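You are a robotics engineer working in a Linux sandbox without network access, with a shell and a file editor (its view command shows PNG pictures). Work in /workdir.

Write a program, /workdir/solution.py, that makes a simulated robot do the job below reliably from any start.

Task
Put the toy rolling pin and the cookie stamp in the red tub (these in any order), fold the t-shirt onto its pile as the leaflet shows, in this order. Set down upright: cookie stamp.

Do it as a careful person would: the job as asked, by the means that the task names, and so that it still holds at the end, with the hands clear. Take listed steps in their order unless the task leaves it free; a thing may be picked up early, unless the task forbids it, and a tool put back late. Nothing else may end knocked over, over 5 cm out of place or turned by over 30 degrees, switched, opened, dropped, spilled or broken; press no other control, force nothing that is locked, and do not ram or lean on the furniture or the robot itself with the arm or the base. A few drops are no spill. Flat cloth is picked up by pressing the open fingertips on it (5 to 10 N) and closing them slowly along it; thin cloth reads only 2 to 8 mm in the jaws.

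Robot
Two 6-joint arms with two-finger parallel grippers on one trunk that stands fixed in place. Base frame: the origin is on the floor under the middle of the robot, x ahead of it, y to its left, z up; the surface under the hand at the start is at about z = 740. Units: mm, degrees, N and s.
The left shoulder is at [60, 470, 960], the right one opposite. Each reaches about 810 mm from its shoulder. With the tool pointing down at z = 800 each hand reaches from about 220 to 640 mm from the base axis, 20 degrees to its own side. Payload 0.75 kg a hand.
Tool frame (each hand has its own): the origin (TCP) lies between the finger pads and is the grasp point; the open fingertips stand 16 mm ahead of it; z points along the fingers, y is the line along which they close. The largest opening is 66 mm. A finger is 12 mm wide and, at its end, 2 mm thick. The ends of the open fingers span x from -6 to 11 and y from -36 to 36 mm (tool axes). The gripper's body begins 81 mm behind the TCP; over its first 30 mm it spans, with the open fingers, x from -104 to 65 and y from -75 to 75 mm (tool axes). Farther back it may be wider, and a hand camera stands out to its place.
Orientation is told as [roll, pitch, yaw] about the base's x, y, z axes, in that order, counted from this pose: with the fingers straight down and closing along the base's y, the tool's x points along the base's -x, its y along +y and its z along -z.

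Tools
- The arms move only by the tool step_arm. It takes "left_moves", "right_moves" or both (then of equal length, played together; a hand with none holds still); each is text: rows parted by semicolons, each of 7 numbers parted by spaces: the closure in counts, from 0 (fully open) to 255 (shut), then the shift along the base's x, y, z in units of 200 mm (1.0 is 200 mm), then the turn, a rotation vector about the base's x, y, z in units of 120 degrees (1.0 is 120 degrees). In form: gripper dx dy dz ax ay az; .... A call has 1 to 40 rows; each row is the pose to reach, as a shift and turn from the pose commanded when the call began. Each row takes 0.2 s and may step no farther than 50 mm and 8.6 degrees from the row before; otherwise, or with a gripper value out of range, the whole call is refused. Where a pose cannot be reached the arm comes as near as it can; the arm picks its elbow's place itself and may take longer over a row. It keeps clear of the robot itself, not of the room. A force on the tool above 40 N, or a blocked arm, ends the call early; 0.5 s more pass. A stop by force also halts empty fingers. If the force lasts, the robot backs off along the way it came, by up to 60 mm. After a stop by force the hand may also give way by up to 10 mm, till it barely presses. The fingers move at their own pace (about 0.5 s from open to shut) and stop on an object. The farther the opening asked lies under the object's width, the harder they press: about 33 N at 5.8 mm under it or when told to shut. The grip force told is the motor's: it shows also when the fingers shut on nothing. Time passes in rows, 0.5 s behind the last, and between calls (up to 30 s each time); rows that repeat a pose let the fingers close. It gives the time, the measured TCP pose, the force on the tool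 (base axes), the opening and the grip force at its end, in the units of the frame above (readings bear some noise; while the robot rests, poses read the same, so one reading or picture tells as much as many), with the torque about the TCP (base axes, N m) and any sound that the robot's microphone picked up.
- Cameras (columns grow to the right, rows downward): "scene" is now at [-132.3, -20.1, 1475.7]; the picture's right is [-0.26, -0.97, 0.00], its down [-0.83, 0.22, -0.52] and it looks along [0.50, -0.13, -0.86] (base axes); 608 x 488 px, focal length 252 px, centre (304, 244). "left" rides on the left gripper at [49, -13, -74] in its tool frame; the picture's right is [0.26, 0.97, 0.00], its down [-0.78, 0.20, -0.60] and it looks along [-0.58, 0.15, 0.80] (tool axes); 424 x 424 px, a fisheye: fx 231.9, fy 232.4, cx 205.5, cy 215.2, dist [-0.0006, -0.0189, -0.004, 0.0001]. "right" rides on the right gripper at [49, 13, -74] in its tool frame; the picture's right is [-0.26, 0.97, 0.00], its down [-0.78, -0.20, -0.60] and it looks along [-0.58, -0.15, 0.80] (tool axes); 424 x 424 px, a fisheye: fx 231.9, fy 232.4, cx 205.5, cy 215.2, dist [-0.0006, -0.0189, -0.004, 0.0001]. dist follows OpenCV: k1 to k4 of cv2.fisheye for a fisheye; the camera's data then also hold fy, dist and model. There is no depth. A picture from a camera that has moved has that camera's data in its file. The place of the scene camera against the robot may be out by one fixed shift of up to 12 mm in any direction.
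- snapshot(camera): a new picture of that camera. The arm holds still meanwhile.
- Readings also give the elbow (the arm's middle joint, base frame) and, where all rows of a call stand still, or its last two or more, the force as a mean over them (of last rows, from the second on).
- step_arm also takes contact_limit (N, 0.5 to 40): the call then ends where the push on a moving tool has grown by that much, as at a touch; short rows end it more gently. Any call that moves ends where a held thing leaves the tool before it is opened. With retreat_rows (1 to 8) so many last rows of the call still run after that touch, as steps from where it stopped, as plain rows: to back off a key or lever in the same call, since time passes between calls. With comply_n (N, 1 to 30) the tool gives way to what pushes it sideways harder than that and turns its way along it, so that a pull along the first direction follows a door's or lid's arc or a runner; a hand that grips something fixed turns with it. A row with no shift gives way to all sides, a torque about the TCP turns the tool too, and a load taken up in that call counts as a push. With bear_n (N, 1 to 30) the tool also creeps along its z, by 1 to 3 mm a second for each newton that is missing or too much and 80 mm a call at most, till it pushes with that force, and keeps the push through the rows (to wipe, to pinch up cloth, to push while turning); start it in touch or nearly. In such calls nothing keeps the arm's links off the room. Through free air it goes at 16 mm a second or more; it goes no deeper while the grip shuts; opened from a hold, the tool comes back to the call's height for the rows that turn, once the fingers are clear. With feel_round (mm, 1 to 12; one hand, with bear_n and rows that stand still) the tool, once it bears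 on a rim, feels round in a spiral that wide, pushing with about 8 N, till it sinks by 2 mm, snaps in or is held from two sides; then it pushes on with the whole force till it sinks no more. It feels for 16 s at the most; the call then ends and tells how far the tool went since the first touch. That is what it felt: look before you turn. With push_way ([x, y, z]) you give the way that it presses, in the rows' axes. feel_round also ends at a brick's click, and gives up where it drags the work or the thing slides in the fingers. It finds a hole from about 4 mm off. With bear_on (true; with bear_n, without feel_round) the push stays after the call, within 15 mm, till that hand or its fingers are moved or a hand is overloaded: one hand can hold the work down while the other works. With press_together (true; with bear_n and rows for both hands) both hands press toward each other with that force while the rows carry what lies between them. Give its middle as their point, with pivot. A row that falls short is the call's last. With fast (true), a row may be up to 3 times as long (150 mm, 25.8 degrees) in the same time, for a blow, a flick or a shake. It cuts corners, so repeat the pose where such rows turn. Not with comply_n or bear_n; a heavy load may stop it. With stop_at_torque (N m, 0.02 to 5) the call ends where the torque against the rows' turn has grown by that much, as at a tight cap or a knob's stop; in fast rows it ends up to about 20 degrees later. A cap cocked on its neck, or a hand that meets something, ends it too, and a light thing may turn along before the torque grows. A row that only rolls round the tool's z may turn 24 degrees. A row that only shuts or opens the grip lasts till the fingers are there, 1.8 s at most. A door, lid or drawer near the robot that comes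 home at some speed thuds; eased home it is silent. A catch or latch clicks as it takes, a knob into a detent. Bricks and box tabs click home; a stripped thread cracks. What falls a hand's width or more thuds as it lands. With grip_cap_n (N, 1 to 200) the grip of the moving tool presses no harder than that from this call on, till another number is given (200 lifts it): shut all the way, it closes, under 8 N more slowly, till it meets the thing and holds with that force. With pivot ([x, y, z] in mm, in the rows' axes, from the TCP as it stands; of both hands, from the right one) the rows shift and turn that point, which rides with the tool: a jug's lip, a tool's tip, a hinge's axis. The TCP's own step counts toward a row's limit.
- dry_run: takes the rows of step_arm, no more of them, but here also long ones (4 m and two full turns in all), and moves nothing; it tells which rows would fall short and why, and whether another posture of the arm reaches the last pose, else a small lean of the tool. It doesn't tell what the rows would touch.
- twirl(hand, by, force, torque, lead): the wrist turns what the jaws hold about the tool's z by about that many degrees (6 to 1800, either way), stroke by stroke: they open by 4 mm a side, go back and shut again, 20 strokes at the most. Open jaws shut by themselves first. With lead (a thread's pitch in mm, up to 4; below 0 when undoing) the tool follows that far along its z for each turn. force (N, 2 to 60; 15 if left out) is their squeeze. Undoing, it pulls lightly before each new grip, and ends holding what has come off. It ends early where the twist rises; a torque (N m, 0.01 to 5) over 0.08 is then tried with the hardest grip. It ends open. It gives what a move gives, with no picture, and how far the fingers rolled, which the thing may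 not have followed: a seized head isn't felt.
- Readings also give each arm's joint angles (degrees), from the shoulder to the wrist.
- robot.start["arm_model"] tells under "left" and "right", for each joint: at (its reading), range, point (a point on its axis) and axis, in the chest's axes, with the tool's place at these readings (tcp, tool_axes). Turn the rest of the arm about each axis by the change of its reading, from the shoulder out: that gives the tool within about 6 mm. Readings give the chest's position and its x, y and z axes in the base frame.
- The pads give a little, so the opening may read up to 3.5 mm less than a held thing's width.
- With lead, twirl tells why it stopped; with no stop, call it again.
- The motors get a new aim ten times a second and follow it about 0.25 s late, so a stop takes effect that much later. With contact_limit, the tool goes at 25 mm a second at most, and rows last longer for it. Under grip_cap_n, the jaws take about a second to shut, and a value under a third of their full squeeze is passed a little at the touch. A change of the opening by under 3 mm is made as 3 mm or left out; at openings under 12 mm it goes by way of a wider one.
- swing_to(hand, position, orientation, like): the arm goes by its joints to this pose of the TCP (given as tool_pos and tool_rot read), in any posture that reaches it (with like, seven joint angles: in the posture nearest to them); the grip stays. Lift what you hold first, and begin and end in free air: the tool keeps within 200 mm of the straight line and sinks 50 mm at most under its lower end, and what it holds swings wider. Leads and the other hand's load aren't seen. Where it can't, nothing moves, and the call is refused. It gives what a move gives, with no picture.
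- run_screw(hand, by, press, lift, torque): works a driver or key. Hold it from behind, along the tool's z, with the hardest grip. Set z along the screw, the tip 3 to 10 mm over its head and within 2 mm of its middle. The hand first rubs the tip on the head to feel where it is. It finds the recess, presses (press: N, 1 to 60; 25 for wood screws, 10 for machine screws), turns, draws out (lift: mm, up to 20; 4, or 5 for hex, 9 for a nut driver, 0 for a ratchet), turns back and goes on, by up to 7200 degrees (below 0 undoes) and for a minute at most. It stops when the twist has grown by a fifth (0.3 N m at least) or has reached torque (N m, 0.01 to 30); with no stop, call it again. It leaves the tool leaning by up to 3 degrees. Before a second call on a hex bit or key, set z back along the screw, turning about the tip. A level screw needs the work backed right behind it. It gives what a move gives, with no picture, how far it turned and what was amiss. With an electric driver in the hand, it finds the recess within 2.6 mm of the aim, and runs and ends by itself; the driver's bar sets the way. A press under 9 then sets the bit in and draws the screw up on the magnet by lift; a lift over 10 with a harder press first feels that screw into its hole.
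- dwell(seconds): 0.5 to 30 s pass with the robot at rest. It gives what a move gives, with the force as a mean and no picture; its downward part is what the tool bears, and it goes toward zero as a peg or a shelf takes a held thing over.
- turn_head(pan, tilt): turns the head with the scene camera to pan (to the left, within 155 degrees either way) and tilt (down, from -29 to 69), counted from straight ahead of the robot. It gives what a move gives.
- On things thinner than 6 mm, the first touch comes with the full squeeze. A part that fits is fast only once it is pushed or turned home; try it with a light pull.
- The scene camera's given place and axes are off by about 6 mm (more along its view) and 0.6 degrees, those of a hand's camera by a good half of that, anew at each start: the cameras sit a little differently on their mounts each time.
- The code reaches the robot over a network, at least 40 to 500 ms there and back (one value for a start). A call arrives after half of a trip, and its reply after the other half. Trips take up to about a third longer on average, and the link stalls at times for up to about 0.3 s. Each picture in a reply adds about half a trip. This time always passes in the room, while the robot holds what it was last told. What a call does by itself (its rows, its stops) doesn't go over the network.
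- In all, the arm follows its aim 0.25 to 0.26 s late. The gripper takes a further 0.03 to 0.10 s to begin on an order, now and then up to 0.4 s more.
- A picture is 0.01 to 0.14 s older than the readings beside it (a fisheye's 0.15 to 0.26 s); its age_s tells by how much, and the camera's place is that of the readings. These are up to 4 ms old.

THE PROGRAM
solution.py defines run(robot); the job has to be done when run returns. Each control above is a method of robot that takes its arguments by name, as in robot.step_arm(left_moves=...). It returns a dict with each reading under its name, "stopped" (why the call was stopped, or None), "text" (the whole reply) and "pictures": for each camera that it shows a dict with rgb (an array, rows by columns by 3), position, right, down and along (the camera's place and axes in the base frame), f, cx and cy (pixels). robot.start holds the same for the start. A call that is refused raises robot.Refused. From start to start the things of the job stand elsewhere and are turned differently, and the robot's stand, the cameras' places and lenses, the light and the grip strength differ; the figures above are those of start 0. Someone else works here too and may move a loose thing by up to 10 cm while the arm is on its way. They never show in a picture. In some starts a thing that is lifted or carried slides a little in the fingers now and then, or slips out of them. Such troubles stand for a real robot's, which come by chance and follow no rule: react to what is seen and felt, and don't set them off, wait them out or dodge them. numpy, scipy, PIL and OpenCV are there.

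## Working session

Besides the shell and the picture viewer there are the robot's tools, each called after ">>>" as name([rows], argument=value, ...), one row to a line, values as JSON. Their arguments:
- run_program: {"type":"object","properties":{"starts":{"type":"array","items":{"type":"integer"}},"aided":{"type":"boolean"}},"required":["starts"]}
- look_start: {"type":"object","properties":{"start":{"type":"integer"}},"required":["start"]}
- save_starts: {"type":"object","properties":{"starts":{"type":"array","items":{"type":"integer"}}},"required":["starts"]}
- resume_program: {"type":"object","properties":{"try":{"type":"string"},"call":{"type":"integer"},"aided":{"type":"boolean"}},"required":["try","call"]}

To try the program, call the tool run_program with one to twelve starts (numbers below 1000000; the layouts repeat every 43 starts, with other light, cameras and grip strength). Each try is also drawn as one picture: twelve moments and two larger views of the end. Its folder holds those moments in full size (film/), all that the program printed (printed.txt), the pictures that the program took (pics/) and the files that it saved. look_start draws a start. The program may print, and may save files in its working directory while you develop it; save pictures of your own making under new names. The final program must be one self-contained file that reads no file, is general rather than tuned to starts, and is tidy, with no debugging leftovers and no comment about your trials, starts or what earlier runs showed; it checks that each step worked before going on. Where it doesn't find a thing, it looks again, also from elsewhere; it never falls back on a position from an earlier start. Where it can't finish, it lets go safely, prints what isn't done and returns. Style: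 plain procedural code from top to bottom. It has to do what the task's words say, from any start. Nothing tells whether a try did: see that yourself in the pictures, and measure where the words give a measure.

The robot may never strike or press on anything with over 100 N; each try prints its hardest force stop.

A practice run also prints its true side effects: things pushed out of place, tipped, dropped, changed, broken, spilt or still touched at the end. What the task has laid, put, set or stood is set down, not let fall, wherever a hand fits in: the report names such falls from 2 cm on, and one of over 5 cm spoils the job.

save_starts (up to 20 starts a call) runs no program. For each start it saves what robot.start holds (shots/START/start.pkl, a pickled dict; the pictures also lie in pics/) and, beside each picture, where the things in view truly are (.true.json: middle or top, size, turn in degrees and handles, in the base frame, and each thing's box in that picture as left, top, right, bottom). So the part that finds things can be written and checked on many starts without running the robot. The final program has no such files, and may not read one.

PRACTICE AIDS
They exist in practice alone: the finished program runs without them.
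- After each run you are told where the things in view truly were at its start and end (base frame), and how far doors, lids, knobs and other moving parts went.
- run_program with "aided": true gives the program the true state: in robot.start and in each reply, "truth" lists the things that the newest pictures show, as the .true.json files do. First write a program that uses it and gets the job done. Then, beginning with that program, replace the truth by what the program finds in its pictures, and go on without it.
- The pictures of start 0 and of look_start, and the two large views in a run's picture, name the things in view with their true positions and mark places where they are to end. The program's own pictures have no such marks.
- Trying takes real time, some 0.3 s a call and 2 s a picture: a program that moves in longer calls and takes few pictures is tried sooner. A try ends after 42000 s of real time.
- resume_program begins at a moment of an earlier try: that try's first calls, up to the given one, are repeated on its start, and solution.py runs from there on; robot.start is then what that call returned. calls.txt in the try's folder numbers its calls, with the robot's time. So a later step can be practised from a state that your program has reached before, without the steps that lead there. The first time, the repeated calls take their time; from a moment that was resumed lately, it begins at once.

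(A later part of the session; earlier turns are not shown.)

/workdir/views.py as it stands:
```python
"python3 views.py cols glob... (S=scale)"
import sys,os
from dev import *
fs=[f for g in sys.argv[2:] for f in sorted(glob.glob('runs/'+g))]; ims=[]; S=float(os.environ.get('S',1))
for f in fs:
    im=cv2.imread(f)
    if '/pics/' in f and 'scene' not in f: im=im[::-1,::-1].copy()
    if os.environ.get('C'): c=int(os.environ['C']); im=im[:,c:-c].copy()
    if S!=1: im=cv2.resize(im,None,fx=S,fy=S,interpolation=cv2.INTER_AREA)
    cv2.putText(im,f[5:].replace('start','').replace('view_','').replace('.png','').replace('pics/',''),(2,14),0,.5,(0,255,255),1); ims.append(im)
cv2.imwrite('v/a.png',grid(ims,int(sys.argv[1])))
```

>>> run_program(starts=[0,21,1,9,16,19,3,11,26,15,10,13], aided=true)

```text
start 0: the program ran to its end; ended at 210 s after 106 calls; force stops 0; side effects: none; picture: runs/030_start0/film.png
truly, at the start (base frame, mm): toy rolling pin middle [337.0, 117.0, 756.0], turned -70.0 degrees; kid tub top [505.0, 110.0, 744.0], turned -90.0 degrees; cookie stamp middle [446.0, -34.0, 771.0], turned -109.0 degrees; teal t-shirt middle [505.0, -239.0, 742.0], its own corners (two of the hem, then the upper outer ends) [[287.0, -107.0, 742.0], [314.0, -407.0, 743.0], [626.0, -460.0, 743.0], [586.0, -1.0, 743.0]], the middle of its top edge [684.0, -224.0, 742.0], 100% lying open; red tub middle [505.0, 110.0, 762.0], turned -90.0 degrees; hexagon cake middle [345.0, 510.0, 758.0], turned -90.0 degrees
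truly, at the end (base frame, mm): toy rolling pin middle [511.0, 95.0, 760.0], turned 6.0 degrees; kid tub top [505.0, 108.0, 744.0], turned -90.0 degrees; cookie stamp middle [440.0, 126.0, 775.0], turned -100.0 degrees; teal t-shirt middle [442.0, -574.0, 791.0], its own corners (two of the hem, then the upper outer ends) [[490.0, -470.0, 779.0], [526.0, -631.0, 788.0], [518.0, -596.0, 788.0], [514.0, -548.0, 782.0]], the middle of its top edge [536.0, -520.0, 782.0], 35% lying open; hexagon cake middle [345.0, 510.0, 758.0], turned -90.0 degrees; folded yellow t-shirt middle [446.0, -569.0, 770.0], turned -74.0 degrees; hexagon cake middle [345.0, 600.0, 758.0], turned -90.0 degrees; folded pink t-shirt middle [449.0, -558.0, 750.0], turned -77.0 degrees; birthday candle middle [474.0, 570.0, 775.0], turned -90.0 degrees; jam tart middle [365.0, -815.0, 750.0], turned -90.0 degrees; low wooden block middle [450.0, 620.0, 753.0], turned -90.0 degrees; chocolate brownie middle [455.0, -815.0, 751.0], turned -95.0 degrees; honey bun middle [365.0, -900.0, 752.0], turned -90.0 degrees; cake square middle [455.0, -900.0, 752.0], turned -86.0 degrees
truly, parts that move: white pastry box inner wall turns from 90 (shut) to 0 (open) degrees: 0 at the start, 0 to 0 on the way, 0 at the end

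start 21: the program ran to its end; ended at 192 s after 99 calls; force stops 0; side effects: kid pile was pushed out of place; kid pile was pushed out of place; kid tee is still touched; picture: runs/030_start21/film.png
truly, at the start (base frame, mm): toy rolling pin middle [382.0, 135.0, 756.0], turned -76.0 degrees; kid tub top [555.0, 110.0, 744.0], turned -90.0 degrees; cookie stamp middle [438.0, 4.0, 771.0], turned -82.0 degrees; teal t-shirt middle [555.0, -239.0, 742.0], its own corners (two of the hem, then the upper outer ends) [[337.0, -107.0, 742.0], [364.0, -407.0, 743.0], [676.0, -460.0, 743.0], [636.0, -1.0, 743.0]], the middle of its top edge [734.0, -224.0, 742.0], 100% lying open; red tub middle [555.0, 110.0, 762.0], turned -90.0 degrees
truly, at the end (base frame, mm): toy rolling pin middle [542.0, 96.0, 760.0], turned 1.0 degrees; kid tub top [545.0, 121.0, 744.0], turned -90.0 degrees; cookie stamp middle [486.0, 138.0, 775.0], turned -70.0 degrees; teal t-shirt middle [506.0, -76.0, 747.0], its own corners (two of the hem, then the upper outer ends) [[325.0, 10.0, 742.0], [323.0, -68.0, 741.0], [602.0, -68.0, 741.0], [552.0, -145.0, 744.0]], the middle of its top edge [665.0, -130.0, 742.0], 51% lying open; red tub middle [545.0, 121.0, 762.0], turned -90.0 degrees; folded yellow t-shirt middle [384.0, -260.0, 770.0], turned -77.0 degrees; folded pink t-shirt middle [451.0, -300.0, 750.0], turned -90.0 degrees
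truly, parts that move: white pastry box inner wall turns from 90 (shut) to 0 (open) degrees: 0 at the start, 0 to 0 on the way, 0 at the end; white pastry box wall top turns from 90 (shut) to 0 (open) degrees: -0 at the start, -0 to -0 on the way, -0 at the end
TROUBLE the t-shirt could not be pinched

start 1: the program ran to its end; ended at 205 s after 104 calls; force stops 0; side effects: kid pile was pushed out of place; picture: runs/030_start1/film.png
truly, at the start (base frame, mm): toy rolling pin middle [272.0, 189.0, 756.0], turned -98.0 degrees; kid tub top [455.0, 260.0, 744.0], turned -90.0 degrees; cookie stamp middle [387.0, 145.0, 771.0], turned -105.0 degrees; teal t-shirt middle [455.0, -90.0, 742.0], its own corners (two of the hem, then the upper outer ends) [[237.0, 43.0, 742.0], [264.0, -257.0, 743.0], [576.0, -310.0, 743.0], [536.0, 149.0, 743.0]], the middle of its top edge [634.0, -74.0, 742.0], 100% lying open; red tub middle [455.0, 260.0, 762.0], turned -90.0 degrees
truly, at the end (base frame, mm): toy rolling pin middle [456.0, 247.0, 760.0], turned 4.0 degrees; kid tub top [455.0, 261.0, 744.0], turned -90.0 degrees; cookie stamp middle [392.0, 287.0, 775.0], turned -90.0 degrees; teal t-shirt middle [426.0, -434.0, 785.0], its own corners (two of the hem, then the upper outer ends) [[454.0, -334.0, 778.0], [483.0, -517.0, 759.0], [510.0, -523.0, 741.0], [488.0, -356.0, 782.0]], the middle of its top edge [511.0, -360.0, 780.0], 40% lying open; jam tart middle [315.0, -665.0, 750.0], turned -90.0 degrees; chocolate brownie middle [405.0, -665.0, 751.0], turned -95.0 degrees; honey bun middle [315.0, -750.0, 752.0], turned -90.0 degrees; cake square middle [405.0, -750.0, 752.0], turned -86.0 degrees; folded yellow t-shirt middle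 [434.0, -437.0, 770.0], turned -70.0 degrees; hexagon cake middle [295.0, 660.0, 758.0], turned -90.0 degrees; folded pink t-shirt middle [432.0, -423.0, 750.0], turned -92.0 degrees; red tub middle [455.0, 261.0, 762.0], turned -90.0 degrees; white pastry box inner wall middle [390.0, -852.0, 741.0], turned to 0.0 degrees (shut 90.0, open 0.0); white pastry box wall top middle [390.0, -879.0, 741.0], turned to -0.0 degrees (shut 90.0, open 0.0); white pastry box right front ear middle [284.0, -906.0, 741.0], turned to -0.0 degrees (shut 90.0, open 0.0); birthday candle middle [424.0, 720.0, 775.0], turned -90.0 degrees
truly, parts that move: white pastry box inner wall turns from 90 (shut) to 0 (open) degrees: 0 at the start, 0 to 0 on the way, 0 at the end; white pastry box wall top turns from 90 (shut) to 0 (open) degrees: -0 at the start, -0 to -0 on the way, -0 at the end; white pastry box right front ear turns from 90 (shut) to 0 (open) degrees: -0 at the start, -0 to -0 on the way, -0 at the end; white pastry box front wall turns from 90 (shut) to 0 (open) degrees: -0 at the start, -0 to -0 on the way, -0 at the end
TROUBLE the pile is not back in its place

start 9: the program ran to its end; ended at 146 s after 82 calls; force stops 0; side effects: kid pile was pushed out of place; kid tee is still touched; picture: runs/030_start9/film.png
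truly, at the start (base frame, mm): toy rolling pin middle [283.0, 204.0, 756.0], turned -87.0 degrees; kid tub top [455.0, 260.0, 744.0], turned -90.0 degrees; cookie stamp middle [396.0, 107.0, 771.0], turned -99.0 degrees; teal t-shirt middle [455.0, -90.0, 742.0], its own corners (two of the hem, then the upper outer ends) [[237.0, 43.0, 742.0], [264.0, -257.0, 743.0], [576.0, -310.0, 743.0], [536.0, 149.0, 743.0]], the middle of its top edge [634.0, -74.0, 742.0], 100% lying open; red tub middle [455.0, 260.0, 762.0], turned -90.0 degrees
truly, at the end (base frame, mm): toy rolling pin middle [464.0, 248.0, 760.0], turned 6.0 degrees; kid tub top [454.0, 261.0, 744.0], turned -90.0 degrees; cookie stamp middle [398.0, 275.0, 775.0], turned -83.0 degrees; teal t-shirt middle [486.0, -69.0, 746.0], its own corners (two of the hem, then the upper outer ends) [[301.0, -15.0, 742.0], [292.0, -89.0, 741.0], [571.0, -45.0, 741.0], [576.0, -147.0, 747.0]], the middle of its top edge [648.0, -106.0, 742.0], 52% lying open; folded pink t-shirt middle [385.0, -265.0, 750.0], turned -85.0 degrees; folded yellow t-shirt middle [379.0, -268.0, 770.0], turned -81.0 degrees; red tub middle [454.0, 261.0, 762.0], turned -90.0 degrees
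truly, parts that move: white pastry box inner wall turns from 90 (shut) to 0 (open) degrees: 0 at the start, 0 to 0 on the way, 0 at the end; white pastry box wall top turns from 90 (shut) to 0 (open) degrees: -0 at the start, -0 to -0 on the way, -0 at the end; white pastry box right front ear turns from 90 (shut) to 0 (open) degrees: -0 at the start, -0 to -0 on the way, -0 at the end; white pastry box front wall turns from 90 (shut) to 0 (open) degrees: -0 at the start, -0 to -0 on the way, -0 at the end
TROUBLE the t-shirt could not be pinched

start 16: the program ran to its end; ended at 184 s after 97 calls; force stops 0; side effects: kid pile was pushed out of place; picture: runs/030_start16/film.png
truly, at the start (base frame, mm): toy rolling pin middle [282.0, 118.0, 756.0], turned -81.0 degrees; kid tub top [455.0, 160.0, 744.0], turned -90.0 degrees; cookie stamp middle [383.0, 33.0, 771.0], turned -99.0 degrees; teal t-shirt middle [455.0, -190.0, 742.0], its own corners (two of the hem, then the upper outer ends) [[237.0, -57.0, 742.0], [264.0, -357.0, 743.0], [576.0, -410.0, 743.0], [536.0, 49.0, 743.0]], the middle of its top edge [634.0, -174.0, 742.0], 100% lying open; red tub middle [455.0, 160.0, 762.0], turned -90.0 degrees
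truly, at the end (base frame, mm): toy rolling pin middle [455.0, 139.0, 760.0], turned 5.0 degrees; kid tub top [456.0, 150.0, 744.0], turned -90.0 degrees; cookie stamp middle [389.0, 166.0, 775.0], turned -90.0 degrees; teal t-shirt middle [482.0, -59.0, 747.0], its own corners (two of the hem, then the upper outer ends) [[283.0, -21.0, 742.0], [277.0, -74.0, 742.0], [572.0, -6.0, 741.0], [585.0, -123.0, 753.0]], the middle of its top edge [658.0, -66.0, 742.0], 52% lying open; hexagon cake middle [295.0, 560.0, 758.0], turned -90.0 degrees; folded pink t-shirt middle [383.0, -537.0, 750.0], turned -121.0 degrees; jam tart middle [315.0, -765.0, 750.0], turned -90.0 degrees; chocolate brownie middle [405.0, -765.0, 751.0], turned -95.0 degrees; hexagon cake middle [295.0, 650.0, 758.0], turned -90.0 degrees; honey bun middle [315.0, -850.0, 752.0], turned -90.0 degrees; cake square middle [405.0, -850.0, 752.0], turned -86.0 degrees; low wooden block middle [400.0, 670.0, 753.0], turned -90.0 degrees; t-shirt leaflet middle [647.0, -669.0, 873.0], turned -84.0 degrees; folded yellow t-shirt middle [380.0, -334.0, 750.0], turned -87.0 degrees; red tub middle [456.0, 150.0, 762.0], turned -90.0 degrees; white pastry box inner wall middle [390.0, -952.0, 741.0], turned to 0.0 degrees (shut 90.0, open 0.0)
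truly, parts that move: white pastry box inner wall turns from 90 (shut) to 0 (open) degrees: 0 at the start, 0 to 0 on the way, 0 at the end; white pastry box wall top turns from 90 (shut) to 0 (open) degrees: -0 at the start, -0 to -0 on the way, -0 at the end
TROUBLE the pile could not be brought within reach of both hands

start 19: the program ran to its end; ended at 209 s after 97 calls; force stops 0; side effects: kid pile was pushed out of place; picture: runs/030_start19/film.png
truly, at the start (base frame, mm): toy rolling pin middle [284.0, 159.0, 756.0], turned -68.0 degrees; kid tub top [455.0, 160.0, 744.0], turned -90.0 degrees; cookie stamp middle [306.0, -7.0, 771.0], turned -73.0 degrees; teal t-shirt middle [455.0, -190.0, 742.0], its own corners (two of the hem, then the upper outer ends) [[237.0, -57.0, 742.0], [264.0, -357.0, 743.0], [576.0, -410.0, 743.0], [536.0, 49.0, 743.0]], the middle of its top edge [634.0, -174.0, 742.0], 100% lying open; red tub middle [455.0, 160.0, 762.0], turned -90.0 degrees
truly, at the end (base frame, mm): toy rolling pin middle [461.0, 154.0, 760.0], turned 4.0 degrees; kid tub top [455.0, 160.0, 744.0], turned -90.0 degrees; cookie stamp middle [393.0, 179.0, 775.0], turned -52.0 degrees; teal t-shirt middle [486.0, -69.0, 747.0], its own corners (two of the hem, then the upper outer ends) [[290.0, -22.0, 742.0], [274.0, -121.0, 741.0], [563.0, -22.0, 741.0], [590.0, -129.0, 752.0]], the middle of its top edge [662.0, -77.0, 742.0], 55% lying open; folded pink t-shirt middle [388.0, -531.0, 750.0], turned -71.0 degrees; hexagon cake middle [295.0, 560.0, 758.0], turned -90.0 degrees; jam tart middle [315.0, -765.0, 750.0], turned -90.0 degrees; chocolate brownie middle [405.0, -765.0, 751.0], turned -95.0 degrees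; birthday candle middle [424.0, 620.0, 775.0], turned -90.0 degrees; hexagon cake middle [295.0, 650.0, 758.0], turned -90.0 degrees; honey bun middle [315.0, -850.0, 752.0], turned -90.0 degrees; birthday candle middle [424.0, 670.0, 775.0], turned -90.0 degrees; cake square middle [405.0, -850.0, 752.0], turned -86.0 degrees; low wooden block middle [400.0, 670.0, 753.0], turned -90.0 degrees; folded yellow t-shirt middle [399.0, -341.0, 750.0], turned -71.0 degrees; t-shirt leaflet middle [668.0, -669.0, 873.0], turned -89.0 degrees
truly, parts that move: white pastry box inner wall turns from 90 (shut) to 0 (open) degrees: 0 at the start, 0 to 0 on the way, 0 at the end; white pastry box wall top turns from 90 (shut) to 0 (open) degrees: -0 at the start, -0 to -0 on the way, -0 at the end
TROUBLE the pile could not be brought within reach of both hands

start 3: the program ran to its end; ended at 245 s after 112 calls; force stops 0; side effects: none; picture: runs/030_start3/film.png
truly, at the start (base frame, mm): toy rolling pin middle [371.0, 156.0, 756.0], turned 79.0 degrees; kid tub top [555.0, 160.0, 744.0], turned -90.0 degrees; cookie stamp middle [440.0, -7.0, 771.0], turned -114.0 degrees; teal t-shirt middle [555.0, -190.0, 742.0], its own corners (two of the hem, then the upper outer ends) [[337.0, -57.0, 742.0], [364.0, -357.0, 743.0], [676.0, -410.0, 743.0], [636.0, 49.0, 743.0]], the middle of its top edge [734.0, -174.0, 742.0], 100% lying open; red tub middle [555.0, 160.0, 762.0], turned -90.0 degrees
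truly, at the end (base frame, mm): toy rolling pin middle [557.0, 134.0, 760.0], turned -179.0 degrees; kid tub top [553.0, 159.0, 744.0], turned -90.0 degrees; cookie stamp middle [490.0, 173.0, 775.0], turned -96.0 degrees; teal t-shirt middle [450.0, -507.0, 790.0], its own corners (two of the hem, then the upper outer ends) [[495.0, -460.0, 782.0], [511.0, -628.0, 773.0], [487.0, -542.0, 803.0], [538.0, -430.0, 750.0]], the middle of its top edge [542.0, -509.0, 782.0], 33% lying open; hexagon cake middle [395.0, 560.0, 758.0], turned -90.0 degrees; folded yellow t-shirt middle [450.0, -519.0, 770.0], turned -99.0 degrees; jam tart middle [415.0, -765.0, 750.0], turned -90.0 degrees; folded pink t-shirt middle [452.0, -516.0, 750.0], turned -102.0 degrees; hexagon cake middle [395.0, 650.0, 758.0], turned -90.0 degrees; chocolate brownie middle [505.0, -765.0, 751.0], turned -95.0 degrees; honey bun middle [415.0, -850.0, 752.0], turned -90.0 degrees; low wooden block middle [500.0, 670.0, 753.0], turned -90.0 degrees; cake square middle [505.0, -850.0, 752.0], turned -86.0 degrees

start 11: the program ran to its end; ended at 215 s after 111 calls; force stops 0; side effects: none; picture: runs/030_start11/film.png
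truly, at the start (base frame, mm): toy rolling pin middle [354.0, 167.0, 756.0], turned -96.0 degrees; kid tub top [555.0, 160.0, 744.0], turned -90.0 degrees; cookie stamp middle [430.0, 37.0, 771.0], turned -104.0 degrees; teal t-shirt middle [555.0, -189.0, 742.0], its own corners (two of the hem, then the upper outer ends) [[337.0, -57.0, 742.0], [364.0, -357.0, 743.0], [676.0, -410.0, 743.0], [635.0, 49.0, 743.0]], the middle of its top edge [734.0, -174.0, 742.0], 100% lying open; red tub middle [555.0, 160.0, 762.0], turned -90.0 degrees
truly, at the end (base frame, mm): toy rolling pin middle [560.0, 146.0, 760.0], turned 5.0 degrees; kid tub top [555.0, 158.0, 744.0], turned -89.0 degrees; cookie stamp middle [491.0, 172.0, 775.0], turned -90.0 degrees; teal t-shirt middle [427.0, -563.0, 790.0], its own corners (two of the hem, then the upper outer ends) [[481.0, -482.0, 775.0], [498.0, -650.0, 784.0], [499.0, -590.0, 787.0], [497.0, -515.0, 782.0]], the middle of its top edge [529.0, -532.0, 782.0], 36% lying open; folded yellow t-shirt middle [446.0, -576.0, 770.0], turned -87.0 degrees; hexagon cake middle [395.0, 560.0, 758.0], turned -90.0 degrees; folded pink t-shirt middle [454.0, -558.0, 750.0], turned -83.0 degrees; jam tart middle [415.0, -765.0, 750.0], turned -90.0 degrees; hexagon cake middle [395.0, 650.0, 758.0], turned -90.0 degrees; chocolate brownie middle [505.0, -765.0, 751.0], turned -95.0 degrees; honey bun middle [415.0, -850.0, 752.0], turned -90.0 degrees; cake square middle [505.0, -850.0, 752.0], turned -86.0 degrees; low wooden block middle [500.0, 670.0, 753.0], turned -90.0 degrees; t-shirt leaflet middle [705.0, -652.0, 873.0], turned -90.0 degrees
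truly, parts that move: white pastry box inner wall turns from 90 (shut) to 0 (open) degrees: 0 at the start, 0 to 0 on the way, 0 at the end

start 26: the program ran to its end; ended at 224 s after 105 calls; force stops 0; side effects: none; picture: runs/030_start26/film.png
truly, at the start (base frame, mm): toy rolling pin middle [313.0, 90.0, 756.0], turned -92.0 degrees; kid tub top [505.0, 210.0, 744.0], turned -90.0 degrees; cookie stamp middle [445.0, 102.0, 771.0], turned -78.0 degrees; teal t-shirt middle [505.0, -140.0, 742.0], its own corners (two of the hem, then the upper outer ends) [[287.0, -7.0, 742.0], [314.0, -307.0, 743.0], [626.0, -360.0, 743.0], [586.0, 99.0, 743.0]], the middle of its top edge [684.0, -124.0, 742.0], 100% lying open; red tub middle [505.0, 210.0, 762.0], turned -90.0 degrees
truly, at the end (base frame, mm): toy rolling pin middle [518.0, 199.0, 760.0], turned 4.0 degrees; kid tub top [505.0, 210.0, 744.0], turned -90.0 degrees; cookie stamp middle [446.0, 231.0, 775.0], turned -66.0 degrees; teal t-shirt middle [416.0, -461.0, 793.0], its own corners (two of the hem, then the upper outer ends) [[454.0, -443.0, 785.0], [446.0, -529.0, 783.0], [467.0, -531.0, 785.0], [469.0, -403.0, 782.0]], the middle of its top edge [546.0, -446.0, 782.0], 37% lying open; jam tart middle [365.0, -715.0, 750.0], turned -90.0 degrees; hexagon cake middle [345.0, 610.0, 758.0], turned -90.0 degrees; chocolate brownie middle [455.0, -715.0, 751.0], turned -95.0 degrees; folded yellow t-shirt middle [424.0, -448.0, 770.0], turned -90.0 degrees; honey bun middle [365.0, -800.0, 752.0], turned -90.0 degrees; folded pink t-shirt middle [430.0, -451.0, 750.0], turned -92.0 degrees; cake square middle [455.0, -800.0, 752.0], turned -86.0 degrees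; hexagon cake middle [345.0, 700.0, 758.0], turned -90.0 degrees; t-shirt leaflet middle [648.0, -613.0, 873.0], turned -91.0 degrees; red tub middle [505.0, 210.0, 762.0], turned -90.0 degrees; low wooden block middle [450.0, 720.0, 753.0], turned -90.0 degrees; white pastry box inner wall middle [440.0, -902.0, 741.0], turned to 0.0 degrees (shut 90.0, open 0.0)
truly, parts that move: white pastry box inner wall turns from 90 (shut) to 0 (open) degrees: 0 at the start, 0 to 0 on the way, 0 at the end; white pastry box right front ear turns from 90 (shut) to 0 (open) degrees: -0 at the start, -0 to -0 on the way, -0 at the end; white pastry box wall top turns from 90 (shut) to 0 (open) degrees: -0 at the start, -0 to -0 on the way, -0 at the end; white pastry box front wall turns from 90 (shut) to 0 (open) degrees: -0 at the start, -0 to -0 on the way, -0 at the end

start 15: the program ran to its end; ended at 199 s after 95 calls; force stops 0; side effects: none; picture: runs/030_start15/film.png
truly, at the start (base frame, mm): toy rolling pin middle [323.0, 146.0, 756.0], turned -106.0 degrees; kid tub top [505.0, 210.0, 744.0], turned -90.0 degrees; cookie stamp middle [461.0, 61.0, 771.0], turned -70.0 degrees; teal t-shirt middle [505.0, -140.0, 742.0], its own corners (two of the hem, then the upper outer ends) [[287.0, -7.0, 742.0], [314.0, -307.0, 743.0], [626.0, -360.0, 743.0], [586.0, 99.0, 743.0]], the middle of its top edge [684.0, -124.0, 742.0], 100% lying open; red tub middle [505.0, 210.0, 762.0], turned -90.0 degrees; folded yellow t-shirt middle [399.0, -442.0, 770.0], turned -89.0 degrees; folded pink t-shirt middle [405.0, -437.0, 750.0], turned -91.0 degrees
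truly, at the end (base frame, mm): toy rolling pin middle [509.0, 189.0, 760.0], turned 4.0 degrees; kid tub top [506.0, 203.0, 744.0], turned -90.0 degrees; cookie stamp middle [442.0, 218.0, 775.0], turned -58.0 degrees; teal t-shirt middle [393.0, -453.0, 794.0], its own corners (two of the hem, then the upper outer ends) [[465.0, -376.0, 796.0], [476.0, -496.0, 797.0], [430.0, -479.0, 786.0], [436.0, -515.0, 804.0]], the middle of its top edge [490.0, -475.0, 783.0], 30% lying open; jam tart middle [365.0, -715.0, 750.0], turned -90.0 degrees; hexagon cake middle [345.0, 610.0, 758.0], turned -90.0 degrees; chocolate brownie middle [455.0, -715.0, 751.0], turned -95.0 degrees; folded yellow t-shirt middle [406.0, -440.0, 770.0], turned -90.0 degrees; honey bun middle [365.0, -800.0, 752.0], turned -90.0 degrees; folded pink t-shirt middle [413.0, -443.0, 750.0], turned -92.0 degrees; cake square middle [455.0, -800.0, 752.0], turned -86.0 degrees; hexagon cake middle [345.0, 700.0, 758.0], turned -90.0 degrees; birthday candle middle [474.0, 720.0, 775.0], turned -90.0 degrees; red tub middle [506.0, 203.0, 762.0], turned -90.0 degrees; low wooden block middle [450.0, 720.0, 753.0], turned -90.0 degrees; white pastry box inner wall middle [440.0, -902.0, 741.0], turned to 0.0 degrees (shut 90.0, open 0.0)
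truly, parts that move: white pastry box inner wall turns from 90 (shut) to 0 (open) degrees: 0 at the start, 0 to 0 on the way, 0 at the end; white pastry box right front ear turns from 90 (shut) to 0 (open) degrees: -0 at the start, -0 to -0 on the way, -0 at the end; white pastry box wall top turns from 90 (shut) to 0 (open) degrees: -0 at the start, -0 to -0 on the way, -0 at the end; white pastry box front wall turns from 90 (shut) to 0 (open) degrees: -0 at the start, -0 to -0 on the way, -0 at the end

start 10: the program ran to its end; ended at 179 s after 97 calls; force stops 0; side effects: kid pile was pushed out of place; picture: runs/030_start10/film.png
truly, at the start (base frame, mm): toy rolling pin middle [327.0, 166.0, 756.0], turned 119.0 degrees; kid tub top [505.0, 160.0, 744.0], turned -90.0 degrees; cookie stamp middle [368.0, 19.0, 771.0], turned -51.0 degrees; teal t-shirt middle [505.0, -190.0, 742.0], its own corners (two of the hem, then the upper outer ends) [[287.0, -57.0, 742.0], [314.0, -357.0, 743.0], [626.0, -410.0, 743.0], [586.0, 49.0, 743.0]], the middle of its top edge [684.0, -174.0, 742.0], 100% lying open; red tub middle [505.0, 160.0, 762.0], turned -90.0 degrees
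truly, at the end (base frame, mm): toy rolling pin middle [514.0, 148.0, 760.0], turned -176.0 degrees; kid tub top [505.0, 160.0, 744.0], turned -90.0 degrees; cookie stamp middle [446.0, 177.0, 775.0], turned -32.0 degrees; teal t-shirt middle [481.0, -61.0, 747.0], its own corners (two of the hem, then the upper outer ends) [[291.0, 2.0, 742.0], [267.0, -84.0, 742.0], [567.0, -17.0, 741.0], [580.0, -135.0, 754.0]], the middle of its top edge [655.0, -90.0, 742.0], 53% lying open; folded pink t-shirt middle [418.0, -575.0, 750.0], turned -93.0 degrees; hexagon cake middle [345.0, 560.0, 758.0], turned -90.0 degrees; jam tart middle [365.0, -765.0, 750.0], turned -90.0 degrees; chocolate brownie middle [455.0, -765.0, 751.0], turned -95.0 degrees; hexagon cake middle [345.0, 650.0, 758.0], turned -90.0 degrees; honey bun middle [365.0, -850.0, 752.0], turned -90.0 degrees; birthday candle middle [474.0, 620.0, 775.0], turned -90.0 degrees; folded yellow t-shirt middle [401.0, -397.0, 750.0], turned -88.0 degrees; cake square middle [455.0, -850.0, 752.0], turned -86.0 degrees; birthday candle middle [474.0, 670.0, 775.0], turned -90.0 degrees; low wooden block middle [450.0, 670.0, 753.0], turned -90.0 degrees; red tub middle [505.0, 160.0, 762.0], turned -90.0 degrees
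truly, parts that move: white pastry box inner wall turns from 90 (shut) to 0 (open) degrees: 0 at the start, 0 to 0 on the way, 0 at the end
TROUBLE the pile could not be brought within reach of both hands

start 13: the program ran to its end; ended at 215 s after 111 calls; force stops 0; side effects: none; picture: runs/030_start13/film.png
truly, at the start (base frame, mm): toy rolling pin middle [327.0, 151.0, 756.0], turned 67.0 degrees; kid tub top [505.0, 110.0, 744.0], turned -90.0 degrees; cookie stamp middle [442.0, -51.0, 771.0], turned -58.0 degrees; teal t-shirt middle [505.0, -239.0, 742.0], its own corners (two of the hem, then the upper outer ends) [[287.0, -107.0, 742.0], [314.0, -407.0, 743.0], [626.0, -460.0, 743.0], [586.0, -1.0, 743.0]], the middle of its top edge [684.0, -224.0, 742.0], 100% lying open; red tub middle [505.0, 110.0, 762.0], turned -90.0 degrees; folded yellow t-shirt middle [399.0, -598.0, 770.0], turned -88.0 degrees; folded pink t-shirt middle [405.0, -593.0, 750.0], turned -91.0 degrees
truly, at the end (base frame, mm): toy rolling pin middle [498.0, 89.0, 760.0], turned -173.0 degrees; kid tub top [503.0, 98.0, 744.0], turned -90.0 degrees; cookie stamp middle [429.0, 111.0, 775.0], turned -51.0 degrees; teal t-shirt middle [406.0, -624.0, 788.0], its own corners (two of the hem, then the upper outer ends) [[450.0, -584.0, 782.0], [431.0, -696.0, 749.0], [514.0, -677.0, 778.0], [475.0, -600.0, 782.0]], the middle of its top edge [520.0, -580.0, 779.0], 40% lying open; folded yellow t-shirt middle [418.0, -615.0, 770.0], turned -86.0 degrees; hexagon cake middle [345.0, 510.0, 758.0], turned -90.0 degrees; folded pink t-shirt middle [417.0, -582.0, 750.0], turned -93.0 degrees; hexagon cake middle [345.0, 600.0, 758.0], turned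 -90.0 degrees; jam tart middle [365.0, -815.0, 750.0], turned -90.0 degrees; low wooden block middle [450.0, 620.0, 753.0], turned -90.0 degrees; chocolate brownie middle [455.0, -815.0, 751.0], turned -95.0 degrees; honey bun middle [365.0, -900.0, 752.0], turned -90.0 degrees; cake square middle [455.0, -900.0, 752.0], turned -86.0 degrees; t-shirt leaflet middle [683.0, -751.0, 873.0], turned -82.0 degrees
truly, parts that move: white pastry box inner wall turns from 90 (shut) to 0 (open) degrees: 0 at the start, 0 to 0 on the way, 0 at the end; white pastry box wall top turns from 90 (shut) to 0 (open) degrees: -0 at the start, -0 to -0 on the way, -0 at the end
```

```bash
cd /workdir; for s in 0 21 1 9 16 19 3 11 26 15 10 13; do echo == $s; grep -E '^  (P|N) |TROUBLE' runs/030_start$s/log.txt | cut -c1-90 | sed 's/^  //' | tr '\n' ';'; echo; done; S=.62 python3 views.py 12 '030*/view_1.png'; cp v/a.png v/b.png; S=.9 python3 views.py 7 '030*/view_4.png' '030*/view_5.png'
```

```text
== 0
N half -2 177 383 [448,14,752] [448,-163,752] 2;P home 62 [429,-565,750] 13 [425,-575,770] 16;N fetch [424,-581,768] 19 [380,-281,768] 18;N fetch [371,-268,768] 10 [380,-281,768] 18;N fetch [392,-326,768] 13 [380,-281,768] 18;N fetch [377,-286,768] 19 [380,-281,768] 18;P work 77 [382,-268,750] 13 [379,-279,770] 16;P laid 89 [382,-268,750] 13 [379,-279,770] 16;N return [377,-286,768] 19 [424,-581,768] 19;N return [414,-428,795] 21 [424,-581,768] 19;N return [434,-516,795] 21 [424,-581,768] 19;N return [446,-572,795] 19 [424,-581,768] 19;P back 106 [449,-558,750] 13 [446,-569,770] 16;
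== 21
N half -19 168 397 [463,28,752] [471,-152,752] 2;P home 77 [498,-588,750] -25 [495,-591,770] -22;N fetch [489,-604,768] -19 [380,-266,768] 14;N fetch [359,-367,768] 10 [380,-266,768] 14;N fetch [377,-264,768] 13 [380,-266,768] 14;P work 87 [451,-300,750] 0 [384,-260,770] 13;TROUBLE the t-shirt could not be pinched;
== 1
N half -5 181 377 [445,21,752] [445,-160,752] 2;P home 59 [388,-447,750] 7 [383,-456,770] 9;N fetch [378,-460,768] 11 [380,-280,768] 14;N fetch [375,-289,768] -6 [380,-280,768] 14;N fetch [385,-366,768] 10 [380,-280,768] 14;N fetch [374,-347,768] 2 [380,-280,768] 14;N fetch [374,-300,768] 16 [380,-280,768] 14;N fetch [379,-284,768] 14 [380,-280,768] 14;P work 83 [383,-265,750] -13 [382,-279,767] 12;P laid 95 [383,-265,750] -13 [382,-278,770] 12;N return [379,-284,768] 14 [378,-460,768] 11;N return [410,-386,795] 30 [378,-460,768] 11;N return [427,-434,795] 23 [378,-460,768] 11;TROUBLE the pile is not back in its place;
== 9
N half -11 170 395 [442,23,752] [442,-150,752] 2;P home 56 [368,-416,750] -9 [363,-420,770] -7;N fetch [361,-433,768] -6 [380,-271,768] 14;N fetch [374,-367,768] -10 [380,-271,768] 14;N fetch [375,-294,768] 13 [380,-271,768] 14;N fetch [378,-276,768] 13 [380,-271,768] 14;P work 70 [387,-265,750] 5 [381,-268,767] 9;TROUBLE the t-shirt could not be pinched;
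== 16
N half -4 162 391 [436,25,752] [436,-138,752] 2;P home 62 [385,-547,750] -30 [383,-550,770] -28;N fetch [367,-552,768] -26 [380,-256,768] 14;N fetch [356,-385,768] 9 [380,-256,768] 14;N fetch [359,-336,768] 7 [380,-256,768] 14;N fetch [354,-327,768] 3 [380,-256,768] 14;N fetch [354,-327,768] 3 [380,-256,768] 14;N fetch [354,-327,768] 3 [380,-256,768] 14;N fetch [354,-327,768] 3 [380,-256,768] 14;TROUBLE the pile could not be brought within reach of both hands;
== 19
N half -3 168 380 [446,18,752] [446,-151,752] 2;P home 62 [386,-541,750] 21 [384,-552,770] 23;N fetch [386,-553,768] 28 [380,-269,768] 18;N fetch [385,-407,768] 28 [380,-269,768] 18;N fetch [386,-333,768] 23 [380,-269,768] 18;N fetch [385,-332,768] 21 [380,-269,768] 18;N fetch [385,-332,768] 21 [380,-269,768] 18;N fetch [385,-332,768] 21 [380,-269,768] 18;N fetch [385,-332,768] 21 [380,-269,768] 18;TROUBLE the pile could not be brought within reach of both hands;
== 3
N half -13 157 383 [443,20,752] [443,-141,752] 2;P home 62 [472,-515,750] -21 [469,-518,770] -18;N fetch [464,-524,768] -14 [380,-263,768] 14;N fetch [369,-378,768] -14 [380,-263,768] 14;N fetch [380,-284,768] 14 [380,-263,768] 14;N fetch [377,-269,768] 12 [380,-263,768] 14;P work 76 [383,-261,750] 4 [377,-263,770] 8;P laid 91 [383,-261,750] 4 [377,-263,770] 8;N return [377,-269,768] 12 [464,-524,768] -14;N return [427,-401,795] 1 [464,-524,768] -14;N return [437,-471,795] -5 [464,-524,768] -14;N return [445,-512,795] -5 [464,-524,768] -14;N return [444,-520,795] -5 [464,-524,768] -14;P back 112 [452,-516,750] -12 [450,-519,770] -9;
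== 11
N half -11 180 396 [445,34,752] [445,-150,752] 2;P home 62 [460,-576,750] 2 [454,-583,770] 5;N fetch [443,-587,768] 7 [380,-271,768] 14;N fetch [372,-298,768] 10 [380,-271,768] 14;N fetch [377,-279,768] 5 [380,-271,768] 14;N fetch [392,-323,768] 16 [380,-271,768] 14;N fetch [373,-275,768] 10 [380,-271,768] 14;P work 82 [411,-338,750] 4 [390,-278,770] 8;P laid 94 [411,-338,750] 4 [390,-278,770] 8;N return [373,-275,768] 10 [443,-587,768] 7;N return [398,-418,795] 3 [443,-587,768] 7;N return [413,-528,795] 0 [443,-587,768] 7;N return [431,-589,795] 6 [443,-587,768] 7;P back 111 [454,-558,750] 7 [446,-576,770] 3;
== 26
N half -8 178 381 [432,23,752] [432,-157,752] 2;P home 62 [408,-452,750] -12 [403,-456,770] -9;N fetch [393,-460,768] -7 [380,-282,768] 14;N fetch [378,-383,768] -10 [380,-282,768] 14;N fetch [373,-297,768] 25 [380,-282,768] 14;N fetch [394,-331,768] 29 [380,-282,768] 14;N fetch [383,-288,768] 18 [380,-282,768] 14;P work 80 [398,-287,750] 11 [391,-285,770] 15;P laid 92 [398,-287,750] 11 [391,-285,770] 15;N return [383,-288,768] 18 [393,-460,768] -7;N return [407,-379,795] 12 [393,-460,768] -7;N return [412,-453,795] 3 [393,-460,768] -7;P back 105 [430,-451,750] -2 [424,-448,770] 0;
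== 15
N half -9 156 396 [432,25,752] [432,-132,752] 2;P home 56 [405,-437,750] -1 [399,-442,770] 1;N fetch [399,-454,768] 3 [380,-252,768] 14;N fetch [381,-317,768] 1 [380,-252,768] 14;N fetch [375,-270,768] 16 [380,-252,768] 14;N fetch [380,-257,768] 16 [380,-252,768] 14;P work 70 [390,-248,750] 10 [383,-249,767] 13;P laid 82 [390,-248,750] 10 [383,-249,770] 13;N return [380,-257,768] 16 [399,-454,768] 3;N return [398,-371,795] 8 [399,-454,768] 3;N return [402,-449,795] 3 [399,-454,768] 3;P back 95 [413,-443,750] -2 [406,-440,770] 0;
== 10
N half -8 167 393 [438,28,752] [438,-140,752] 2;P home 62 [420,-583,750] -1 [414,-588,770] 1;N fetch [410,-595,768] 3 [380,-260,768] 14;N fetch [391,-437,768] 0 [380,-260,768] 14;N fetch [390,-438,768] 0 [380,-260,768] 14;N fetch [390,-438,768] 0 [380,-260,768] 14;N fetch [386,-408,768] 1 [380,-260,768] 14;N fetch [383,-389,768] 3 [380,-260,768] 14;N fetch [383,-388,768] 3 [380,-260,768] 14;TROUBLE the pile could not be brought within reach of both hands;
== 13
N half 1 163 382 [451,-3,752] [451,-166,752] 2;P home 62 [405,-593,750] -1 [399,-598,770] 2;N fetch [395,-594,768] 3 [380,-286,768] 14;N fetch [388,-343,768] 10 [380,-286,768] 14;N fetch [374,-292,768] 5 [380,-286,768] 14;N fetch [389,-338,768] 15 [380,-286,768] 14;N fetch [377,-290,768] 10 [380,-286,768] 14;P work 82 [377,-256,750] 1 [380,-292,770] 9;P laid 94 [377,-258,750] 0 [380,-293,770] 8;N return [377,-290,768] 10 [395,-594,768] 3;N return [406,-456,795] 18 [395,-594,768] 3;N return [414,-551,795] 11 [395,-594,768] 3;N return [413,-601,795] 7 [395,-594,768] 3;P back 111 [417,-582,750] -3 [418,-615,770] 4;
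```

View /workdir/v/b.png

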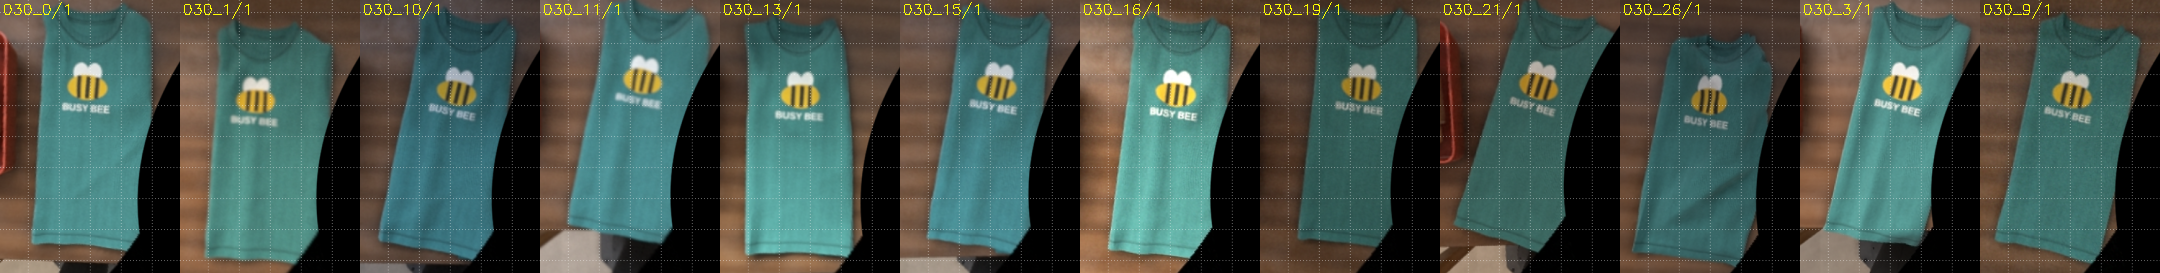

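View /workdir/v/a.png

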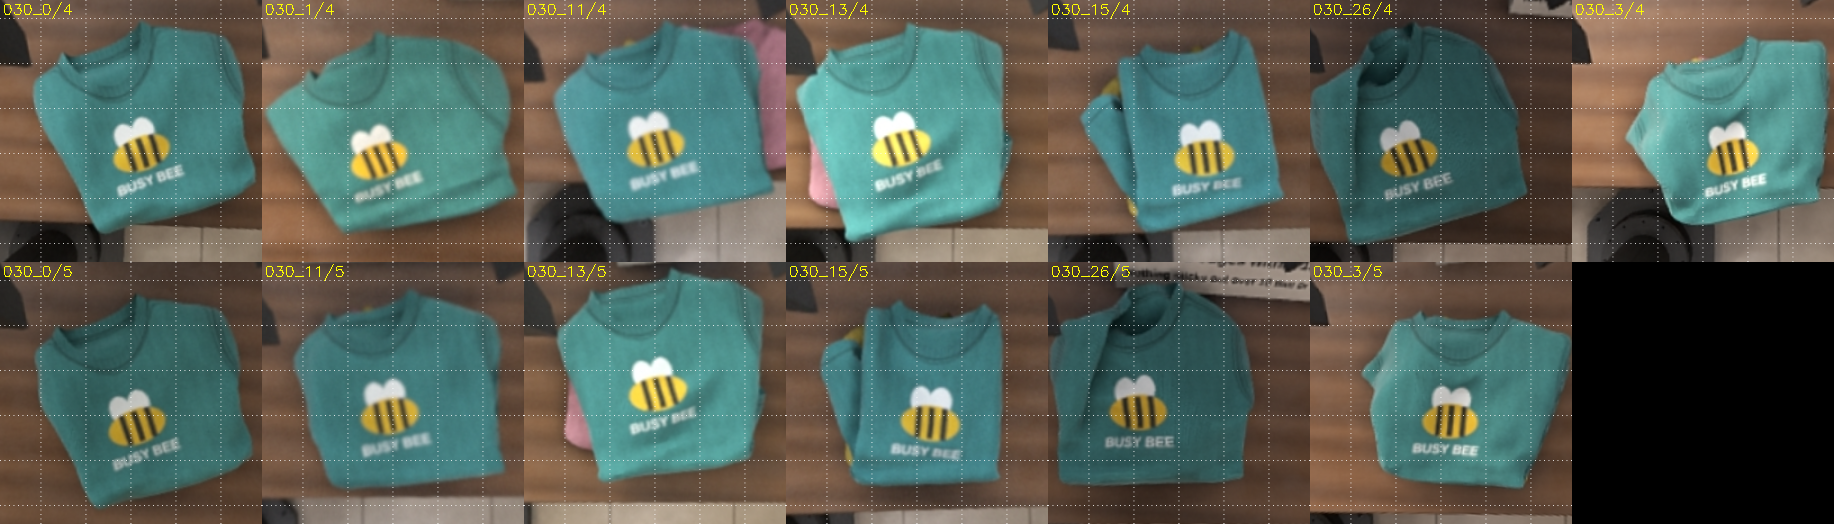

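```bash
cd /workdir; for s in 21 9; do echo == $s; grep -E 'fold_onto|pinch<|press<' runs/030_start$s/log.txt | tail -22 | cut -c1-130; done; for s in 0 21 1 9 16 19 3 11 26 15 10 13; do echo -n "$s: "; grep -E 'pinch<|carry<' runs/030_start$s/log.txt | awk '{for(i=1;i<=NF;i++) if($i=="w") printf "%s%s%s ",substr($4,1,1),$5,$(i+1)}'; echo; done
```

```text
== 21
#54 94 [98] press<slide_within_reach l [375,-132,741,-62,15,-28] e [1,-2,6] F [-5,11,4] w 39.7 q [62,62,0,51,-1,36,1] 
#60 107 [209] press<pinch l [317,-60,737,-10,0,0] e [2,-1,4] F [-6,13,4] w 39.7 q [64,67,0,36,0,78,54] 
#61 109 [251] pinch<fold_sides_in l [317,-60,735,-10,0,0] e [4,-5,5] F [-4,10,6] w 4.4 q [64,67,0,36,0,77,54] 
#66 118 [389] press<pinch r [618,-96,741,11,27,5] e [5,2,6] F [1,1,2] w 39.9 q [38,66,0,41,-16,48,35] 
#67 120 [428] pinch<fold_sides_in r [618,-96,736,11,27,5] e [8,3,9] F [-3,-2,6] w 4.0 q [38,67,0,40,-17,48,35] 
#79 149 [585] press<drag_pile r [489,-604,778,34,0,0] e [0,1,0] F [2,0,4] w 64.7 q [-17,33,0,95,0,52,-51] 
#84 162 [600] press<drag_pile r [359,-367,778,78,0,0] e [0,1,1] F [1,2,4] w 64.7 q [19,15,0,128,0,37,-58] 
#88 173 [612] hover<fold_onto_pile l [509,-11,802,-109,-3,-31] e [0,2,-4] F [3,-3,2] w 43.3 q [39,64,0,37,29,64,-80] 
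#88 173 [612] hover<fold_onto_pile r [469,-128,797,71,7,21] e [-4,-1,1] F [2,0,3] w 45.6 q [35,35,0,91,20,38,-50] 
  M40 #89 hover<fold_onto_pile [499,5,752] -2 d [-9,16] fit 0.80
  M41 #90 hover<fold_onto_pile [473,-126,752] 5 d [3,2] fit 0.92
#91 176 [631] press<pinch l [499,5,743,-109,-3,-31] e [1,-4,9] F [-9,7,8] w 43.3 q [38,63,0,48,33,55,-86] 
#91 176 [631] press<pinch r [473,-126,742,71,7,21] e [1,3,3] F [-7,-3,6] w 42.6 q [35,42,0,89,23,33,-54] 
#92 179 [668] pinch<fold_onto_pile l [499,5,746,-109,-3,-31] e [1,-3,1] F [0,-1,3] w 0.6 q [38,64,0,48,32,55,-86] 
#92 179 [668] pinch<fold_onto_pile r [473,-126,743,71,7,21] e [3,5,2] F [-2,-2,5] w 7.1 q [35,42,0,88,24,33,-54] 
#93 180 [695] pinch<fold_onto_pile l [499,5,768,-109,-3,-31] e [1,-3,3] F [11,-9,-4] w 44.5 q [38,61,0,48,32,56,-86] 
#94 182 [714] press<pinch l [499,5,743,-109,-3,-31] e [0,1,7] F [-9,6,8] w 44.5 q [38,62,0,50,33,54,-87] 
#95 184 [748] pinch<fold_onto_pile l [499,5,742,-109,-3,-31] e [1,-1,4] F [-4,3,4] w 0.0 q [38,63,0,49,33,54,-88] 
#96 186 [778] pinch<fold_onto_pile l [499,5,768,-109,-3,-31] e [1,3,0] F [11,-9,-4] w 43.7 q [38,60,0,51,32,56,-86] 
#97 187 [796] press<pinch l [499,5,743,-109,-3,-31] e [0,0,4] F [-9,9,6] w 43.7 q [38,63,0,49,32,55,-86] 
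#98 190 [827] pinch<fold_onto_pile l [499,5,735,-109,-3,-31] e [1,-8,10] F [1,-1,10] w 0.0 q [38,64,0,48,34,54,-87] 
#99 192 [852] pinch<fold_onto_pile l [499,5,768,-109,-3,-31] e [0,0,0] F [11,-9,-4] w 44.5 q [38,60,0,50,32,56,-86] 
== 9
#39 56 [67] press<pinch l [255,-46,737,6,0,0] e [0,-3,4] F [-3,10,6] w 39.8 q [69,56,0,58,0,66,74] 
#40 58 [111] pinch<fold_sides_in l [255,-46,737,6,0,0] e [1,-6,3] F [2,-2,4] w 3.9 q [69,56,0,58,0,66,74] 
#45 66 [247] press<pinch r [589,-3,742,40,29,25] e [3,2,6] F [-11,-9,4] w 40.2 q [42,66,0,44,-2,32,3] 
#46 69 [286] pinch<fold_sides_in r [589,-3,740,40,29,25] e [5,7,7] F [10,8,3] w 3.1 q [42,67,0,43,-2,32,3] 
#58 96 [452] press<drag_pile r [361,-433,778,54,0,0] e [-1,0,0] F [2,-1,8] w 64.0 q [8,14,0,131,-1,36,-46] 
#67 119 [474] press<drag_pile r [375,-294,778,82,0,0] e [-1,1,1] F [2,1,3] w 64.0 q [30,21,0,118,0,41,-52] 
#71 128 [483] hover<fold_onto_pile l [472,-5,819,-101,-8,-41] e [0,1,-4] F [-8,7,2] w 42.9 q [38,53,0,60,45,56,-85] 
#71 128 [483] hover<fold_onto_pile r [448,-129,797,79,4,22] e [-3,-3,0] F [1,-1,3] w 45.2 q [35,33,0,94,24,40,-60] 
  M31 #72 hover<fold_onto_pile [474,13,752] -3 d [3,18] fit 0.67
  M32 #73 hover<fold_onto_pile [451,-130,752] -3 d [3,-1] fit 0.93
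#74 131 [506] press<pinch l [474,13,744,-101,-8,-41] e [0,-1,-1] F [-9,7,4] w 42.9 q [36,59,0,62,50,51,-95] 
#74 131 [506] press<pinch r [451,-130,742,79,4,22] e [1,3,5] F [-6,-4,12] w 42.1 q [35,40,0,93,27,34,-65] 
#75 133 [539] pinch<fold_onto_pile l [474,13,742,-101,-8,-41] e [3,-1,-4] F [-1,1,2] w 0.0 q [36,60,0,62,51,50,-96] 
#75 133 [539] pinch<fold_onto_pile r [451,-130,749,79,4,22] e [3,3,-2] F [-2,0,4] w 7.0 q [35,40,0,92,27,34,-65] 
#76 135 [560] pinch<fold_onto_pile l [474,13,769,-101,-8,-41] e [2,-3,0] F [9,-7,-5] w 44.5 q [36,56,0,63,49,52,-94] 
#77 136 [574] press<pinch l [474,13,744,-101,-8,-41] e [-2,2,-1] F [-9,6,2] w 44.5 q [36,58,0,64,51,50,-96] 
#78 138 [601] pinch<fold_onto_pile l [474,13,736,-101,-8,-41] e [6,2,2] F [1,1,5] w 0.0 q [35,60,0,62,52,50,-97] 
#79 140 [623] pinch<fold_onto_pile l [474,13,769,-101,-8,-41] e [1,1,0] F [8,-6,-5] w 44.5 q [36,56,0,64,50,52,-95] 
#80 141 [638] press<pinch l [474,13,744,-101,-8,-41] e [-2,4,0] F [-6,4,3] w 44.5 q [36,58,0,64,51,50,-97] 
#81 143 [665] pinch<fold_onto_pile l [474,13,736,-101,-8,-41] e [5,2,2] F [5,-2,4] w 0.4 q [35,60,0,63,52,50,-97] 
#82 146 [696] pinch<fold_onto_pile l [474,13,769,-101,-8,-41] e [0,2,-1] F [8,-6,-4] w 43.7 q [36,56,0,64,50,52,-94] 
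0: pl3.8 cl3.5 pr3.2 cl3.5 cr3.2 cl3.5 cr3.2 pl7.0 pr3.8 cl6.7 cr3.8 
21: pl4.4 cl4.4 pr4.0 cl4.2 cr3.8 cl4.2 cr3.8 pl0.6 pr7.1 pl44.5 pl0.0 pl43.7 pl0.0 pl44.5 
1: pl3.7 cl3.7 pr2.5 pr40.3 pr3.7 cl3.7 cr3.7 cl3.4 cr3.7 pl6.2 pr6.8 cl2.8 cr6.5 
9: pl3.9 cl3.9 pr3.1 cl3.9 cr3.1 cl3.9 cr3.1 pl0.0 pr7.0 pl44.5 pl0.0 pl44.5 pl0.4 pl43.7 
16: pl4.2 cl4.0 pr3.4 cl4.0 cr3.4 cl3.9 cr3.4 
19: pl3.5 cl3.5 pr3.5 cl3.5 cr3.4 cl3.5 cr3.4 
3: pl5.1 cl4.8 pr3.5 cl4.8 cr3.5 cl4.8 cr3.5 pl1.6 pr6.7 pl43.7 pl4.6 cl2.8 cr6.0 
11: pl4.1 cl3.9 pr3.4 cl3.9 cr3.2 cl3.9 cr3.2 pl3.7 pr4.8 cl3.7 cr4.4 
26: pl2.4 pl40.4 pl2.8 cl2.0 pr2.4 pr40.0 pr2.4 cl2.0 cr2.4 cl2.0 cr2.4 pl3.2 pr6.4 cl2.8 cr2.8 
15: pl4.0 cl3.8 pr2.9 cl3.8 cr2.9 cl3.8 cr2.9 pl5.9 pr6.3 cl3.2 cr5.9 
10: pl3.5 cl3.5 pr3.8 cl3.5 cr3.5 cl3.5 cr3.5 
13: pl4.6 cl4.1 pr3.5 cl4.4 cr3.2 cl4.1 cr3.2 pl6.7 pr6.9 cl4.6 cr6.0 
```

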